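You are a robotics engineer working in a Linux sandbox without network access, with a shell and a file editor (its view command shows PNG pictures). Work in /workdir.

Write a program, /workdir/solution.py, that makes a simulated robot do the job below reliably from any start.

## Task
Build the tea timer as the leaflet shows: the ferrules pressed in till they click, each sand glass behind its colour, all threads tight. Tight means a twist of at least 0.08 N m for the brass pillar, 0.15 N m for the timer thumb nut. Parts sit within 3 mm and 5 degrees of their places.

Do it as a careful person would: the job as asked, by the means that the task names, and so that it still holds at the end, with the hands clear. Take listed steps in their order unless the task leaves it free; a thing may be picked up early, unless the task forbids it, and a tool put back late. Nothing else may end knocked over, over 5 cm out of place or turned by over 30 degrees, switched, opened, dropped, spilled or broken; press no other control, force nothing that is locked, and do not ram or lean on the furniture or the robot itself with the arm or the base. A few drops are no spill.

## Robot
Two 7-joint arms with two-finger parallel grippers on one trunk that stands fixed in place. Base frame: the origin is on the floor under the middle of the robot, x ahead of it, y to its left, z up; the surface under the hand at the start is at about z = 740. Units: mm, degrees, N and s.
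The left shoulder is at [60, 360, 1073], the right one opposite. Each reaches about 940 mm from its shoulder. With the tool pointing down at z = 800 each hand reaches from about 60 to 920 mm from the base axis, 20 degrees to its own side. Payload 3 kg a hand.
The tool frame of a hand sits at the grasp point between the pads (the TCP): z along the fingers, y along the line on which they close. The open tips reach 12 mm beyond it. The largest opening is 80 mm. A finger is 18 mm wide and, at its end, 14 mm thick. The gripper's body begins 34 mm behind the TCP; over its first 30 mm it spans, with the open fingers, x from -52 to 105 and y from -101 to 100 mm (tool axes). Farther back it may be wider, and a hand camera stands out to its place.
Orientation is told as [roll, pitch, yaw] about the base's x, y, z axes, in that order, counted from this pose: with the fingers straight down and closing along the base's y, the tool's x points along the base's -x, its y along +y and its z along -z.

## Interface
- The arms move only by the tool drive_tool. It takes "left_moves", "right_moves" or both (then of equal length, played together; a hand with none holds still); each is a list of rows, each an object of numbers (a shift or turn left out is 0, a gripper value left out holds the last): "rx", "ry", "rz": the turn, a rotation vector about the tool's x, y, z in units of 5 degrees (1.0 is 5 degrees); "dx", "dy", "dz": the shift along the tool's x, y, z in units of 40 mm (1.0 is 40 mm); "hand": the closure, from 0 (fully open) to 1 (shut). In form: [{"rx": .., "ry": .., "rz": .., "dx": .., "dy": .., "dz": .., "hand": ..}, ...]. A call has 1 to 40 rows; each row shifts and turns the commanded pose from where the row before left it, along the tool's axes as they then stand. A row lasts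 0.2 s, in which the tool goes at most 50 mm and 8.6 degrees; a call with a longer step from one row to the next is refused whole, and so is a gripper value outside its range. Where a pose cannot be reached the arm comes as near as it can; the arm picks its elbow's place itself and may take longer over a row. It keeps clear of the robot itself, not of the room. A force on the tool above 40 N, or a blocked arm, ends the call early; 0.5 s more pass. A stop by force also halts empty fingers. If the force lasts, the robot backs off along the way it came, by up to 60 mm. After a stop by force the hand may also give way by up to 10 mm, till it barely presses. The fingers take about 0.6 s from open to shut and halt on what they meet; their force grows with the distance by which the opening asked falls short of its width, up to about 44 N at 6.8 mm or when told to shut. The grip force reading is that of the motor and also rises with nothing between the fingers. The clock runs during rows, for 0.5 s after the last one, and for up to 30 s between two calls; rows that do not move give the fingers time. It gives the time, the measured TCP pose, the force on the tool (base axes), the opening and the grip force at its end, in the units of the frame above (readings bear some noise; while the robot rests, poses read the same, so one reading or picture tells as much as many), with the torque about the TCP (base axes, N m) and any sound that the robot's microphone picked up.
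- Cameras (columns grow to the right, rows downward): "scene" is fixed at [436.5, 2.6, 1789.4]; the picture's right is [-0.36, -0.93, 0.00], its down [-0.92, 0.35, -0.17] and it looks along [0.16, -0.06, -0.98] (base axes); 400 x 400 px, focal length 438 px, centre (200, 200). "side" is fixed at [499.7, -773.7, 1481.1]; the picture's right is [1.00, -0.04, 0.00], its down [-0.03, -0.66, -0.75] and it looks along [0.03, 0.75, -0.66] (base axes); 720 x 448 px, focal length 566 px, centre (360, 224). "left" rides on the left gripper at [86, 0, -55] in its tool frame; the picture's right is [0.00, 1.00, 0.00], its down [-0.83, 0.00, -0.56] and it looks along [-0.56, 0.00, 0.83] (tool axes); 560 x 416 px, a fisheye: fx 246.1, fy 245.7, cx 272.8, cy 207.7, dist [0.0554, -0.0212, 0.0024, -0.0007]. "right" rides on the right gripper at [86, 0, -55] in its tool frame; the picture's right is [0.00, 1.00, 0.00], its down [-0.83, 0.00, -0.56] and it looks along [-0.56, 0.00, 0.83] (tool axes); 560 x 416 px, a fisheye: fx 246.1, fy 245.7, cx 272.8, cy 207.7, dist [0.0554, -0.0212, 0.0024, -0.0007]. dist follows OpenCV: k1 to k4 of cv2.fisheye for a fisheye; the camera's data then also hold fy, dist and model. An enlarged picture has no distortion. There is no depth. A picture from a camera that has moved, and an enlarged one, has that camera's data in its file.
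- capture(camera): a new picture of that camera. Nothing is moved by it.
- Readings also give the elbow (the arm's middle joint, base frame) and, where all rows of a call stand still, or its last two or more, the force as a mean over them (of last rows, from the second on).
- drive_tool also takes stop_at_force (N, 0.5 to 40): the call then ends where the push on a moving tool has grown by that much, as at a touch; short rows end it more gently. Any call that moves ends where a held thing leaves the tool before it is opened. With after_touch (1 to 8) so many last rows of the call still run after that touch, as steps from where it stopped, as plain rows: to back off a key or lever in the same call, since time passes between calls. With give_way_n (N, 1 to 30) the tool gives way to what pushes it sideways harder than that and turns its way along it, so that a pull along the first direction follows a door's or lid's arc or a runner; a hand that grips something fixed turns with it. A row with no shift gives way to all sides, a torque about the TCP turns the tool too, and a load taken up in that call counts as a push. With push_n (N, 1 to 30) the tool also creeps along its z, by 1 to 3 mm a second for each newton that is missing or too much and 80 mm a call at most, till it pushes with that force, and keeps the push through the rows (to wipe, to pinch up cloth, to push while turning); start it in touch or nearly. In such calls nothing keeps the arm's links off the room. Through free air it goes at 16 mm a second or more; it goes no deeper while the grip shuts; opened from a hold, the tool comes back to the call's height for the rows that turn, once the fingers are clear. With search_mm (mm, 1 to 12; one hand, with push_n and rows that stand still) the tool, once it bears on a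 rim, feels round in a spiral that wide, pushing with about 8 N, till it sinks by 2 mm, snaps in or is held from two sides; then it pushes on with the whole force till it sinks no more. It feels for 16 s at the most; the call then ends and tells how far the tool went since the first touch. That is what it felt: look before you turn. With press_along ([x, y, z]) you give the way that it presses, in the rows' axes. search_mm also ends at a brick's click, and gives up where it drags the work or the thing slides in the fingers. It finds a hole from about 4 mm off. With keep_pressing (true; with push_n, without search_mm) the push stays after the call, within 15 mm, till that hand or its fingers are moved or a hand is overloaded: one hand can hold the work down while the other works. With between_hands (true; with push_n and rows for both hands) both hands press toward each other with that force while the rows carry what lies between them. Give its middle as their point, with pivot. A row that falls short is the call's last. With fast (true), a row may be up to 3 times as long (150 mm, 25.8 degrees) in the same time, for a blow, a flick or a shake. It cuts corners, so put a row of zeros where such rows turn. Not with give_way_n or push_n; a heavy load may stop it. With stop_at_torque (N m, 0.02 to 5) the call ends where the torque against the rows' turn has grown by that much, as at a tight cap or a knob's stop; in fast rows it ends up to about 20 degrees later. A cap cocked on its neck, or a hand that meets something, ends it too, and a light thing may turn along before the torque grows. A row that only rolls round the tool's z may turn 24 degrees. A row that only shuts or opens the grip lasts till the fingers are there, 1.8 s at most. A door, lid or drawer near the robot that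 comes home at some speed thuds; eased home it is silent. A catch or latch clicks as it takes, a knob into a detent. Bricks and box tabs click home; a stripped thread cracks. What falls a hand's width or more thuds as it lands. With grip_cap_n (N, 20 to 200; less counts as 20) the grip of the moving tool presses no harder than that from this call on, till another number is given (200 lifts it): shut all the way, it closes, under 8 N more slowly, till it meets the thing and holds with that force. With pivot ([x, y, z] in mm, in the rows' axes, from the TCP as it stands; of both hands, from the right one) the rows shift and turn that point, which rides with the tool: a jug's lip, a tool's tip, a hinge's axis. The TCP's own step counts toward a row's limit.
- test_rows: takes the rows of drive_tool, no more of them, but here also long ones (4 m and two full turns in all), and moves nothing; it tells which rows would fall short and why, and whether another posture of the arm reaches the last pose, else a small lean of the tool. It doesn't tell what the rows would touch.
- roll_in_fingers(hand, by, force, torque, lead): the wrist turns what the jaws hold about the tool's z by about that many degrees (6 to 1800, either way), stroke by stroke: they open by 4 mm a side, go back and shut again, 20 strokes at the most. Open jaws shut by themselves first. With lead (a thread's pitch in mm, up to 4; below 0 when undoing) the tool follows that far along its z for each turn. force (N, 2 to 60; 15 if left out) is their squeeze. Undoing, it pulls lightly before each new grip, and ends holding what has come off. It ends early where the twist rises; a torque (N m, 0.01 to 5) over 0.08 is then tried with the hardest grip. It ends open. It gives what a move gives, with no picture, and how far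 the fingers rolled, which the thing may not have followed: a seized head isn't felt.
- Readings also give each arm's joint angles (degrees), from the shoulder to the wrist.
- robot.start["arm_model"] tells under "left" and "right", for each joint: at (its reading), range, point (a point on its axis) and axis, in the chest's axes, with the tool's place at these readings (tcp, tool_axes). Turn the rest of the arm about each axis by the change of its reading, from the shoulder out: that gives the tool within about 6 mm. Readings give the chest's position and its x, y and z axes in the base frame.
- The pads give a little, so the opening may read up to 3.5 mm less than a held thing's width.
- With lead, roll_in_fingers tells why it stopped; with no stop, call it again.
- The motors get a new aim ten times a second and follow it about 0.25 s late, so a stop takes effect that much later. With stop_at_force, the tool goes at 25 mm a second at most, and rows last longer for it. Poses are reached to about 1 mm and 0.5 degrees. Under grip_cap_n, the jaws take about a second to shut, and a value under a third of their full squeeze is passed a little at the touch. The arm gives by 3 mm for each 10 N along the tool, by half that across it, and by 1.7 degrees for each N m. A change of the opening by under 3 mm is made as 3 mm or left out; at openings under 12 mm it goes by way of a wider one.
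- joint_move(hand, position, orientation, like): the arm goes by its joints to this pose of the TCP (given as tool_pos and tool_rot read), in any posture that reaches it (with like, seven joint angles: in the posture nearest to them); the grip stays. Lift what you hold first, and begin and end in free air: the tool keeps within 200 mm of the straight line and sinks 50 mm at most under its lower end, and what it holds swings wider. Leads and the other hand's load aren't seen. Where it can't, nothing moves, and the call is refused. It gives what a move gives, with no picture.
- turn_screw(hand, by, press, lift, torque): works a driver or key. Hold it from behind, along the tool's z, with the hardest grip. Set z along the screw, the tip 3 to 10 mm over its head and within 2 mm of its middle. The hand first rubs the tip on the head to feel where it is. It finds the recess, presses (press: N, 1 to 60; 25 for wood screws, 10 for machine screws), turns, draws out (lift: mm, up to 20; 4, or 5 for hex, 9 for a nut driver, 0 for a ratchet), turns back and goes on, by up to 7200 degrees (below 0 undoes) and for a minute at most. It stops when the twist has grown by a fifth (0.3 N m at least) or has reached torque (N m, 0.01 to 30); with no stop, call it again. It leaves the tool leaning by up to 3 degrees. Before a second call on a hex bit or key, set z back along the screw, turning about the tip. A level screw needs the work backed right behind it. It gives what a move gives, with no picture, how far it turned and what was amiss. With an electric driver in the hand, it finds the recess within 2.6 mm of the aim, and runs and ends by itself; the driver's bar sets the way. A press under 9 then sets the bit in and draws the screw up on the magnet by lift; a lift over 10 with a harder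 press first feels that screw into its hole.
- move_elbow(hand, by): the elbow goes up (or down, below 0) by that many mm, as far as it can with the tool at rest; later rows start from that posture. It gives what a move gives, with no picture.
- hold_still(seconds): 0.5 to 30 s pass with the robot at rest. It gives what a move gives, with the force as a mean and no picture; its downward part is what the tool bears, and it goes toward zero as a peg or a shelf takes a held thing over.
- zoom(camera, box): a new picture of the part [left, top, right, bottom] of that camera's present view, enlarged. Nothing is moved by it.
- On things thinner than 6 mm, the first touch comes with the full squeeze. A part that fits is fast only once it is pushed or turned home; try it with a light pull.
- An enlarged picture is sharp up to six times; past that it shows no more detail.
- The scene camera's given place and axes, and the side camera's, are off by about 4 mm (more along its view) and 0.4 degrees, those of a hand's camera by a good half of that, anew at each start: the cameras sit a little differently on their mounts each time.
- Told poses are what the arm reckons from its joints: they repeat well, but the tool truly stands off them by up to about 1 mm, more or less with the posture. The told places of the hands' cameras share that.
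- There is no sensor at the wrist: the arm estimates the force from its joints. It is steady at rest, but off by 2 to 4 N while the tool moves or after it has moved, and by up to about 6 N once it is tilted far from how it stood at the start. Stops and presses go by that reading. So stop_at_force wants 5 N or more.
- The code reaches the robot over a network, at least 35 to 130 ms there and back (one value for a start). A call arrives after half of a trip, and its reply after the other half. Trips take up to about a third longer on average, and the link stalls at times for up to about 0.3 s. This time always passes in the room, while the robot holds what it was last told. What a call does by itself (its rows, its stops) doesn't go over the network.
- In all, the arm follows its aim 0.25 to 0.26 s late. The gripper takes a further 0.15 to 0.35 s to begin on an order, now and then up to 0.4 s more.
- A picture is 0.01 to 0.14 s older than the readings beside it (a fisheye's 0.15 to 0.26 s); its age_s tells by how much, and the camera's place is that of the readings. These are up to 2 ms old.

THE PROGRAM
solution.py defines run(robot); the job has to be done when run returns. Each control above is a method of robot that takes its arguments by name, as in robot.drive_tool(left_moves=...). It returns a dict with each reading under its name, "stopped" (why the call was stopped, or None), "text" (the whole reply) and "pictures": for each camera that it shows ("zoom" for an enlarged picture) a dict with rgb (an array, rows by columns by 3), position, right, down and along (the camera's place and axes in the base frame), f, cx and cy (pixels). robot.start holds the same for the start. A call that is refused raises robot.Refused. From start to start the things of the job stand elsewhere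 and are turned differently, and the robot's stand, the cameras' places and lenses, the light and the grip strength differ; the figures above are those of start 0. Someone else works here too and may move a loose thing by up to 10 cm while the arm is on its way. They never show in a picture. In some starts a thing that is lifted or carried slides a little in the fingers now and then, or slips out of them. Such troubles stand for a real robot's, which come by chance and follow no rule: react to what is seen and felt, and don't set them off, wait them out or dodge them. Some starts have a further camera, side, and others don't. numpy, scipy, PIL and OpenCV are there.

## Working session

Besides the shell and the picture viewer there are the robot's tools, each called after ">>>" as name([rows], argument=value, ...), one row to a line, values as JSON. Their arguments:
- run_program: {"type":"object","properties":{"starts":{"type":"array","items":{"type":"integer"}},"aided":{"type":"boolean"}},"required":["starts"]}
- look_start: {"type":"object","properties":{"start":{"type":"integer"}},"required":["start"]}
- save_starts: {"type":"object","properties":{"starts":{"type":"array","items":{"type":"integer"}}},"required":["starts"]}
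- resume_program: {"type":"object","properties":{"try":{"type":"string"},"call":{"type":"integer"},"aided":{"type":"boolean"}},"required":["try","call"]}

Start 0 reads:
time: 0.0
left_tool_pos: [562.0, 184.8, 1076.3]
left_tool_rot: [0.0, -0.1, 0.0]
left_ft_force: [0.0, 0.0, 0.0]
left_ft_torque: [0.0, 0.0, 0.0]
left_finger_gap: 80.1
left_gripper_force: 0.1
left_joint angles: [14.2, -2.9, 5.0, 121.2, 0.3, 61.6, 19.0]
left_elbow: [122.1, 337.1, 1393.0]
right_tool_pos: [555.8, -229.5, 1058.8]
right_tool_rot: [0.0, 0.0, 0.0]
right_ft_force: [0.0, 0.0, 0.0]
right_ft_torque: [0.0, 0.0, 0.0]
right_finger_gap: 80.1
right_gripper_force: 0.1
right_joint angles: [9.3, -5.1, 5.3, 126.5, 0.6, 58.7, 14.3]
right_elbow: [111.9, -344.0, 1394.9]
chest position: [0.0, -0.1, 1072.9]
chest axes: [[1.0, 0.0004, 0.0], [-0.0004, 1.0, 0.0], [0.0, 0.0, 1.0]]
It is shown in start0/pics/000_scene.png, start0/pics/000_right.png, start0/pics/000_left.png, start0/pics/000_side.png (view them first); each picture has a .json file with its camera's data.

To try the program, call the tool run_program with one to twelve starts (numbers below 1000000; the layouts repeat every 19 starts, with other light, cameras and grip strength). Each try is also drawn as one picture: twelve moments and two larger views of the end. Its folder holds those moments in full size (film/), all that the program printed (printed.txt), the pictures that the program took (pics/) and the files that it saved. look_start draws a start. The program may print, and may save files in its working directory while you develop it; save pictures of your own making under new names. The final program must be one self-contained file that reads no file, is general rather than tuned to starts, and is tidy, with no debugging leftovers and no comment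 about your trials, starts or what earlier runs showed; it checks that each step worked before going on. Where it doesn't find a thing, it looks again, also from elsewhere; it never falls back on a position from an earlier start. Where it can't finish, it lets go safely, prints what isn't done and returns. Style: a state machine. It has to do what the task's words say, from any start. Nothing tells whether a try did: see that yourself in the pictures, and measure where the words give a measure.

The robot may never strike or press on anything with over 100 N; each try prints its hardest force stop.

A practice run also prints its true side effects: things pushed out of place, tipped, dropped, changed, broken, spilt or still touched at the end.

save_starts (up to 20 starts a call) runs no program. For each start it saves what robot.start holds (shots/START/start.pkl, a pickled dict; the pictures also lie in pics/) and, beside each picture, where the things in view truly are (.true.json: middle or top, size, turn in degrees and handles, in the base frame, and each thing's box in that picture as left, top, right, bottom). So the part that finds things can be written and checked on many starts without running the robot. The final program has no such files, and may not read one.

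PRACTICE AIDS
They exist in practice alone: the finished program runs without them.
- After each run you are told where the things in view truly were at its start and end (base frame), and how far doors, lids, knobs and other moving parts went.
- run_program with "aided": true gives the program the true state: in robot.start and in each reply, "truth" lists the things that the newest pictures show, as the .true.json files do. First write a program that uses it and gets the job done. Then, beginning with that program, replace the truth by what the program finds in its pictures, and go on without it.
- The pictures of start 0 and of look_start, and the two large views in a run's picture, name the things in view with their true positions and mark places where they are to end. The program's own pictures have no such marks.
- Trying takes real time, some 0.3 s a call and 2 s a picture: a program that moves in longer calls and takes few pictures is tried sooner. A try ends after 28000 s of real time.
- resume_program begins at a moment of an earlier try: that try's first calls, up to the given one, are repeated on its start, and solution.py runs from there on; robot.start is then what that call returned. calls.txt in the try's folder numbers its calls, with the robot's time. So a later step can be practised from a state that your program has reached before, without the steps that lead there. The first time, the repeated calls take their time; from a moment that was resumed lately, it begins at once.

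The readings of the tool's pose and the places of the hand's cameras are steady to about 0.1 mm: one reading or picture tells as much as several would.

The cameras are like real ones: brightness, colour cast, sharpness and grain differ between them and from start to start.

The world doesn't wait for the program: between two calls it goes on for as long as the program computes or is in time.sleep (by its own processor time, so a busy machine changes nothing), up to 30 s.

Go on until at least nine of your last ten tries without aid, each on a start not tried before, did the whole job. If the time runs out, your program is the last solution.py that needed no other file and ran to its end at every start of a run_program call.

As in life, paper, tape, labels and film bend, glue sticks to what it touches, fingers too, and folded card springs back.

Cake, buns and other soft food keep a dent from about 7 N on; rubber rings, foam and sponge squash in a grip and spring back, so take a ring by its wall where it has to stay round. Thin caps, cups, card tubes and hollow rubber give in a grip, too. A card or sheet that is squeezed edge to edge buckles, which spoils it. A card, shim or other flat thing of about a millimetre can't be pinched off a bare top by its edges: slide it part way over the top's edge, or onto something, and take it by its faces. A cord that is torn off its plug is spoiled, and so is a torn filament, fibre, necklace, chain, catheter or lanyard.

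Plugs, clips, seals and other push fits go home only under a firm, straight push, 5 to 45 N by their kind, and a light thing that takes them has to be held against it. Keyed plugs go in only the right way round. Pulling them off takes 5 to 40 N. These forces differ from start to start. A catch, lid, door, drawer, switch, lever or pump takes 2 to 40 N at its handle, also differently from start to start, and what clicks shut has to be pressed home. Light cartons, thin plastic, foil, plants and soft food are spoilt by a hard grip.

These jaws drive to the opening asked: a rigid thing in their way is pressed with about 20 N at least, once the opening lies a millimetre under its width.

```bash
cd /workdir; ls -laR . | head -60; nproc; free -g; python3 -c "import cv2, numpy, scipy; print(cv2.__version__, numpy.__version__, scipy.__version__)"; python3 --version
```

```text
.:
total 16
drwxr-xr-x  4 agent agent 4096 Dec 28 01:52 .
drwxr-xr-x 22 root  root  4096 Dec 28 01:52 ..
drwxr-xr-x  2 agent agent 4096 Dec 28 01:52 pics
drwxr-xr-x  3 agent agent 4096 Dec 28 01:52 start0

./pics:
total 8
drwxr-xr-x 2 agent agent 4096 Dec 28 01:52 .
drwxr-xr-x 4 agent agent 4096 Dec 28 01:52 ..

./start0:
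total 12
drwxr-xr-x 3 agent agent 4096 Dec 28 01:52 .
drwxr-xr-x 4 agent agent 4096 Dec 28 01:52 ..
drwxr-xr-x 2 agent agent 4096 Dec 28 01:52 pics

./start0/pics:
total 1376
drwxr-xr-x 2 agent agent   4096 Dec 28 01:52 .
drwxr-xr-x 3 agent agent   4096 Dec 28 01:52 ..
-rw-r--r-- 1 agent agent    271 Jan  1  1970 000_left.json
-rw-r--r-- 1 agent agent 329446 Jan  1  1970 000_left.png
-rw-r--r-- 1 agent agent    271 Jan  1  1970 000_right.json
-rw-r--r-- 1 agent agent 333249 Jan  1  1970 000_right.png
-rw-r--r-- 1 agent agent    194 Jan  1  1970 000_scene.json
-rw-r--r-- 1 agent agent 278400 Jan  1  1970 000_scene.png
-rw-r--r-- 1 agent agent    194 Jan  1  1970 000_side.json
-rw-r--r-- 1 agent agent 436343 Jan  1  1970 000_side.png
2
               total        used        free      shared  buff/cache   available
Mem:               3           0           3           0           0           3
Swap:              0           0           0
4.12.0 2.3.5 1.16.1
Python 3.13.15
```

View /workdir/start0/pics/000_scene.png

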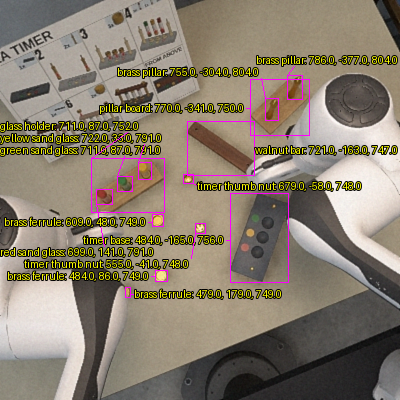

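View /workdir/start0/pics/000_right.png

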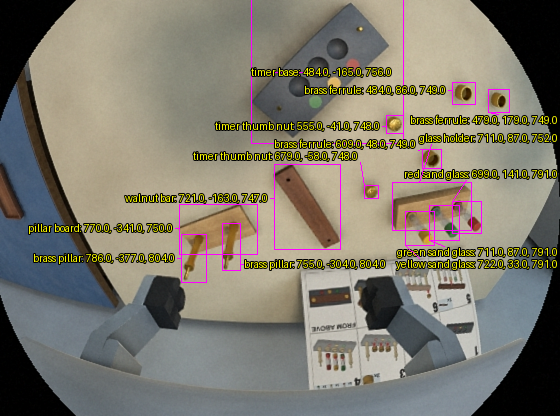

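View /workdir/start0/pics/000_left.png

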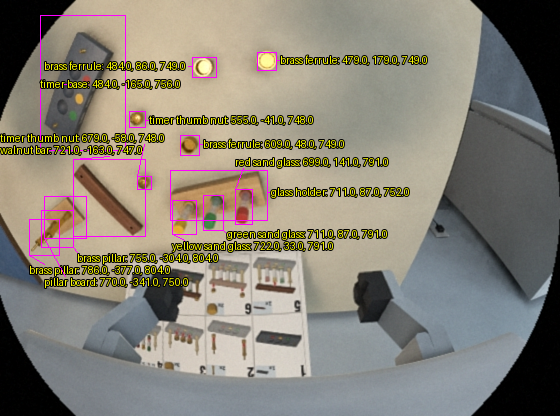

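View /workdir/start0/pics/000_side.png

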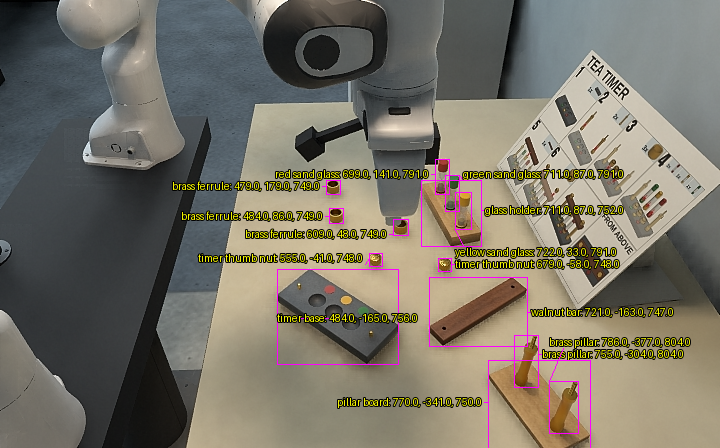

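>>> save_starts(starts=[0,1,2,3,4,5,6,7,8,9,10,11,12,13,14,15,16,17,18])

```text
shots/0: start.pkl, pics/000_scene.true.json, pics/000_right.true.json, pics/000_left.true.json, pics/000_side.true.json
shots/1: start.pkl, pics/000_scene.true.json, pics/000_right.true.json, pics/000_left.true.json, pics/000_side.true.json
shots/2: start.pkl, pics/000_scene.true.json, pics/000_right.true.json, pics/000_left.true.json, pics/000_side.true.json
shots/3: start.pkl, pics/000_scene.true.json, pics/000_right.true.json, pics/000_left.true.json, pics/000_side.true.json
shots/4: start.pkl, pics/000_scene.true.json, pics/000_right.true.json, pics/000_left.true.json, pics/000_side.true.json
shots/5: start.pkl, pics/000_scene.true.json, pics/000_right.true.json, pics/000_left.true.json, pics/000_side.true.json
shots/6: start.pkl, pics/000_scene.true.json, pics/000_right.true.json, pics/000_left.true.json, pics/000_side.true.json
shots/7: start.pkl, pics/000_scene.true.json, pics/000_right.true.json, pics/000_left.true.json, pics/000_side.true.json
shots/8: start.pkl, pics/000_scene.true.json, pics/000_right.true.json, pics/000_left.true.json, pics/000_side.true.json
shots/9: start.pkl, pics/000_scene.true.json, pics/000_right.true.json, pics/000_left.true.json, pics/000_side.true.json
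shots/10: start.pkl, pics/000_scene.true.json, pics/000_right.true.json, pics/000_left.true.json, pics/000_side.true.json
shots/11: start.pkl, pics/000_scene.true.json, pics/000_right.true.json, pics/000_left.true.json, pics/000_side.true.json
shots/12: start.pkl, pics/000_scene.true.json, pics/000_right.true.json, pics/000_left.true.json, pics/000_side.true.json
shots/13: start.pkl, pics/000_scene.true.json, pics/000_right.true.json, pics/000_left.true.json, pics/000_side.true.json
shots/14: start.pkl, pics/000_scene.true.json, pics/000_right.true.json, pics/000_left.true.json, pics/000_side.true.json
shots/15: start.pkl, pics/000_scene.true.json, pics/000_right.true.json, pics/000_left.true.json, pics/000_side.true.json
shots/16: start.pkl, pics/000_scene.true.json, pics/000_right.true.json, pics/000_left.true.json, pics/000_side.true.json
shots/17: start.pkl, pics/000_scene.true.json, pics/000_right.true.json, pics/000_left.true.json, pics/000_side.true.json
shots/18: start.pkl, pics/000_scene.true.json, pics/000_right.true.json, pics/000_left.true.json, pics/000_side.true.json
```

```bash
cd /workdir; cat start0/pics/*.json; echo; ls -R shots | head -40; pip list 2>/dev/null; which gcc g++ cc
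```

```text
{"position": [476.9, 184.3, 1131.6], "right": [0.0011, 1.0, -0.0026], "down": [0.8262, 0.0006, 0.5634], "along": [0.5634, -0.0028, -0.8262], "f": 246.1, "cx": 272.8, "cy": 207.7, "fy": 245.7, "dist": [0.0554, -0.0212, 0.0024, -0.0007], "model": "fisheye", "age_s": 0.203}{"position": [470.9, -230.0, 1113.4], "right": [0.0002, 1.0, -0.0022], "down": [0.8273, 0.0011, 0.5618], "along": [0.5618, -0.002, -0.8273], "f": 246.1, "cx": 272.8, "cy": 207.7, "fy": 245.7, "dist": [0.0554, -0.0212, 0.0024, -0.0007], "model": "fisheye", "age_s": 0.204}{"position": [436.5, 2.6, 1789.4], "right": [-0.359, -0.9333, 0.0], "down": [-0.9191, 0.3535, -0.1742], "along": [0.1626, -0.0625, -0.9847], "f": 437.6, "cx": 200.0, "cy": 200.0, "age_s": 0.051}{"position": [499.7, -773.7, 1481.1], "right": [0.9991, -0.0426, 0.0], "down": [-0.0283, -0.662, -0.749], "along": [0.0319, 0.7483, -0.6626], "f": 566.4, "cx": 360.0, "cy": 224.0, "age_s": 0.05}
shots:
0
1
10
11
12
13
14
15
16
17
18
2
3
4
5
6
7
8
9

shots/0:
pics
start.pkl

shots/0/pics:
000_left.json
000_left.png
000_left.true.json
000_right.json
000_right.png
000_right.true.json
000_scene.json
000_scene.png
000_scene.true.json
000_side.json
000_side.png
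000_side.true.json

shots/1:which: no gcc in (/usr/local/sbin:/usr/local/bin:/usr/sbin:/usr/bin:/sbin:/bin)
which: no g++ in (/usr/local/sbin:/usr/local/bin:/usr/sbin:/usr/bin:/sbin:/bin)
which: no cc in (/usr/local/sbin:/usr/local/bin:/usr/sbin:/usr/bin:/sbin:/bin)
```

```bash
cd /workdir; cat shots/0/pics/000_scene.true.json; echo; python3 -c "
import pickle
d=pickle.load(open('shots/0/start.pkl','rb'))
for k,v in d.items():
    if k=='pictures':
        for c,p in v.items(): print(c,{a:(b if a!='rgb' else b.shape) for a,b in p.items()})
    else: print(k,repr(v))
"; python3 -c "
import pkgutil
print([m.name for m in pkgutil.iter_modules() if 'site' in str(m.module_finder)])"
```

```text
{"time_s": 0.0, "things": [{"name": "timer base", "centre": [484.0, -165.0, 756.0], "size": [196.0, 80.0, 32.0], "yaw": 138.0, "tilt": 0, "foot_top_z": [740.0, 772.0], "box": [230, 193, 288, 282]}, {"name": "green sand glass", "centre": [711.0, 87.0, 791.0], "size": [20.0, 20.0, 90.0], "yaw": -78.0, "tilt": 0, "foot_top_z": [746.0, 836.0], "box": [117, 176, 132, 191]}, {"name": "yellow sand glass", "centre": [722.0, 33.0, 791.0], "size": [20.0, 20.0, 90.0], "yaw": -78.0, "tilt": 0, "foot_top_z": [746.0, 836.0], "box": [138, 162, 151, 179]}, {"name": "red sand glass", "centre": [699.0, 141.0, 791.0], "size": [20.0, 20.0, 90.0], "yaw": -78.0, "tilt": 0, "foot_top_z": [746.0, 836.0], "box": [96, 189, 112, 204]}, {"name": "walnut bar", "centre": [721.0, -163.0, 747.0], "size": [190.0, 36.0, 15.0], "yaw": 33.0, "tilt": 0, "foot_top_z": [740.0, 755.0], "box": [187, 121, 254, 175]}, {"name": "brass pillar", "centre": [755.0, -304.0, 804.0], "size": [18.0, 18.0, 108.0], "yaw": -67.0, "tilt": 0, "foot_top_z": [750.0, 858.0], "box": [265, 98, 278, 120]}, {"name": "timer thumb nut", "centre": [679.0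, -58.0, 748.0], "size": [22.0, 22.0, 17.0], "yaw": -147.0, "tilt": 0, "foot_top_z": [740.0, 757.0], "box": [183, 174, 193, 183]}, {"name": "brass pillar", "centre": [786.0, -377.0, 804.0], "size": [18.0, 18.0, 108.0], "yaw": -67.0, "tilt": 0, "foot_top_z": [750.0, 858.0], "box": [287, 75, 302, 99]}, {"name": "timer thumb nut", "centre": [555.0, -41.0, 748.0], "size": [22.0, 22.0, 17.0], "yaw": -106.0, "tilt": 0, "foot_top_z": [740.0, 757.0], "box": [195, 223, 205, 233]}, {"name": "brass ferrule", "centre": [609.0, 48.0, 749.0], "size": [27.0, 27.0, 18.0], "yaw": -77.0, "tilt": 0, "foot_top_z": [740.0, 758.0], "box": [152, 214, 163, 226]}, {"name": "brass ferrule", "centre": [484.0, 86.0, 749.0], "size": [27.0, 27.0, 18.0], "yaw": 75.0, "tilt": 0, "foot_top_z": [740.0, 758.0], "box": [155, 270, 167, 281]}, {"name": "brass ferrule", "centre": [479.0, 179.0, 749.0], "size": [27.0, 27.0, 18.0], "yaw": -159.0, "tilt": 0, "foot_top_z": [740.0, 758.0], "box": [125, 287, 130, 297]}, {"name": "glass holder", "centre": [711.0, 87.0, 752.0], "size": [170.0, 60.0, 24.0], "yaw": -78.0, "tilt": 0, "foot_top_z": [740.0, 764.0], "box": [91, 158, 164, 212]}, {"name": "pillar board", "centre": [770.0, -341.0, 750.0], "size": [140.0, 70.0, 20.0], "yaw": -67.0, "tilt": 0, "foot_top_z": [740.0, 760.0], "box": [250, 79, 309, 135]}]}
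stopped None
text 'time: 0.0\nleft_tool_pos: [562.0, 184.8, 1076.3]\nleft_tool_rot: [0.0, -0.1, 0.0]\nleft_ft_force: [0.0, 0.0, 0.0]\nleft_ft_torque: [0.0, 0.0, 0.0]\nleft_finger_gap: 80.1\nleft_gripper_force: 0.1\nleft_joint angles: [14.2, -2.9, 5.0, 121.2, 0.3, 61.6, 19.0]\nleft_elbow: [122.1, 337.1, 1393.0]\nright_tool_pos: [555.8, -229.5, 1058.8]\nright_tool_rot: [0.0, 0.0, 0.0]\nright_ft_force: [0.0, 0.0, 0.0]\nright_ft_torque: [0.0, 0.0, 0.0]\nright_finger_gap: 80.1\nright_gripper_force: 0.1\nright_joint angles: [9.3, -5.1, 5.3, 126.5, 0.6, 58.7, 14.3]\nright_elbow: [111.9, -344.0, 1394.9]\nchest position: [0.0, -0.1, 1072.9]\nchest axes: [[1.0, 0.0004, 0.0], [-0.0004, 1.0, 0.0], [0.0, 0.0, 1.0]]'
time 0.0
left_tool_pos [562.0, 184.8, 1076.3]
left_tool_rot [0.0, -0.1, 0.0]
left_ft_force [0.0, 0.0, 0.0]
left_ft_torque [0.0, 0.0, 0.0]
left_finger_gap 80.1
left_gripper_force 0.1
left_joint angles [14.2, -2.9, 5.0, 121.2, 0.3, 61.6, 19.0]
left_elbow [122.1, 337.1, 1393.0]
right_tool_pos [555.8, -229.5, 1058.8]
right_tool_rot [0.0, 0.0, 0.0]
right_ft_force [0.0, 0.0, 0.0]
right_ft_torque [0.0, 0.0, 0.0]
right_finger_gap 80.1
right_gripper_force 0.1
right_joint angles [9.3, -5.1, 5.3, 126.5, 0.6, 58.7, 14.3]
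right_elbow [111.9, -344.0, 1394.9]
chest position [0.0, -0.1, 1072.9]
chest axes [[1.0, 0.0004, 0.0], [-0.0004, 1.0, 0.0], [0.0, 0.0, 1.0]]
scene {'position': array([ 436.5,    2.6, 1789.4]), 'right': array([-0.359 , -0.9333,  0.    ]), 'down': array([-0.9191,  0.3535, -0.1742]), 'along': array([ 0.1626, -0.0625, -0.9847]), 'f': 437.6, 'cx': 200.0, 'cy': 200.0, 'age_s': 0.051, 'rgb': (400, 400, 3)}
right {'position': array([ 470.9, -230. , 1113.4]), 'right': array([ 2.0e-04,  1.0e+00, -2.2e-03]), 'down': array([0.8273, 0.0011, 0.5618]), 'along': array([ 0.5618, -0.002 , -0.8273]), 'f': 246.1, 'cx': 272.8, 'cy': 207.7, 'fy': 245.7, 'dist': array([ 0.0554, -0.0212,  0.0024, -0.0007]), 'model': 'fisheye', 'age_s': 0.204, 'rgb': (416, 560, 3)}
left {'position': array([ 476.9,  184.3, 1131.6]), 'right': array([ 0.0011,  1.    , -0.0026]), 'down': array([8.262e-01, 6.000e-04, 5.634e-01]), 'along': array([ 0.5634, -0.0028, -0.8262]), 'f': 246.1, 'cx': 272.8, 'cy': 207.7, 'fy': 245.7, 'dist': array([ 0.0554, -0.0212,  0.0024, -0.0007]), 'model': 'fisheye', 'age_s': 0.203, 'rgb': (416, 560, 3)}
side {'position': array([ 499.7, -773.7, 1481.1]), 'right': array([ 0.9991, -0.0426,  0.    ]), 'down': array([-0.0283, -0.662 , -0.749 ]), 'along': array([ 0.0319,  0.7483, -0.6626]), 'f': 566.4, 'cx': 360.0, 'cy': 224.0, 'age_s': 0.05, 'rgb': (448, 720, 3)}
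arm_model {'left': {'at': [14.16, -2.93, 5.03, 121.21, 0.29, 61.63, 19.04], 'range': [[-164.0, 164.0], [-99.0, 99.0], [-164.0, 164.0], [6.0, 174.0], [-164.0, 164.0], [-33.0, 179.0], [-209.0, 119.0]], 'point': [[60.0, 360.0, 0.0], [60.0, 360.0, 0.0], [44.3, 363.9, 315.6], [122.2, 336.9, 319.8], [478.6, 213.4, 210.4], [478.6, 213.4, 210.4], [561.9, 184.6, 103.5]], 'axis': [[0.0, 0.0, -1.0], [0.2446, 0.9696, 0.0], [0.0495, -0.0125, -0.9987], [0.3285, 0.9445, 0.0045], [-0.8323, 0.2873, 0.474], [0.3263, 0.9453, 0.0], [-0.0013, 0.0004, 1.0]], 'slides': [False, False, False, False, False, False, False], 'tcp': [562.1, 184.6, 3.5], 'tool_axes': [[-1.0, 0.0, -0.0013], [0.0, 1.0, -0.0004], [0.0013, -0.0004, -1.0]]}, 'right': {'at': [9.3, -5.14, 5.3, 126.46, 0.56, 58.69, 14.26], 'range': [[-164.0, 164.0], [-99.0, 99.0], [-164.0, 164.0], [6.0, 174.0], [-164.0, 164.0], [-33.0, 179.0], [-209.0, 119.0]], 'point': [[60.0, -360.0, 0.0], [60.0, -360.0, 0.0], [32.1, -364.6, 314.7], [111.6, -343.8, 322.1], [470.8, -251.5, 192.8], [470.8, -251.5, 192.8], [556.0, -229.8, 85.8]], 'axis': [[0.0, 0.0, 1.0], [-0.1616, 0.9869, 0.0], [-0.0884, -0.0145, 0.996], [-0.2516, 0.9678, -0.0083], [0.8277, 0.2107, -0.5201], [-0.2467, 0.9691, 0.0001], [-0.0004, 0.0, -1.0]], 'slides': [False, False, False, False, False, False, False], 'tcp': [556.0, -229.8, -14.2], 'tool_axes': [[-1.0, -0.0004, 0.0004], [-0.0004, 1.0, 0.0], [-0.0004, 0.0, -1.0]]}}
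['OpenGL', 'PIL', 'absl', 'etils', 'fsspec', 'glfw', 'importlib_resources', 'mujoco', 'numpy', 'scipy', 'typing_extensions', 'zipp']
```

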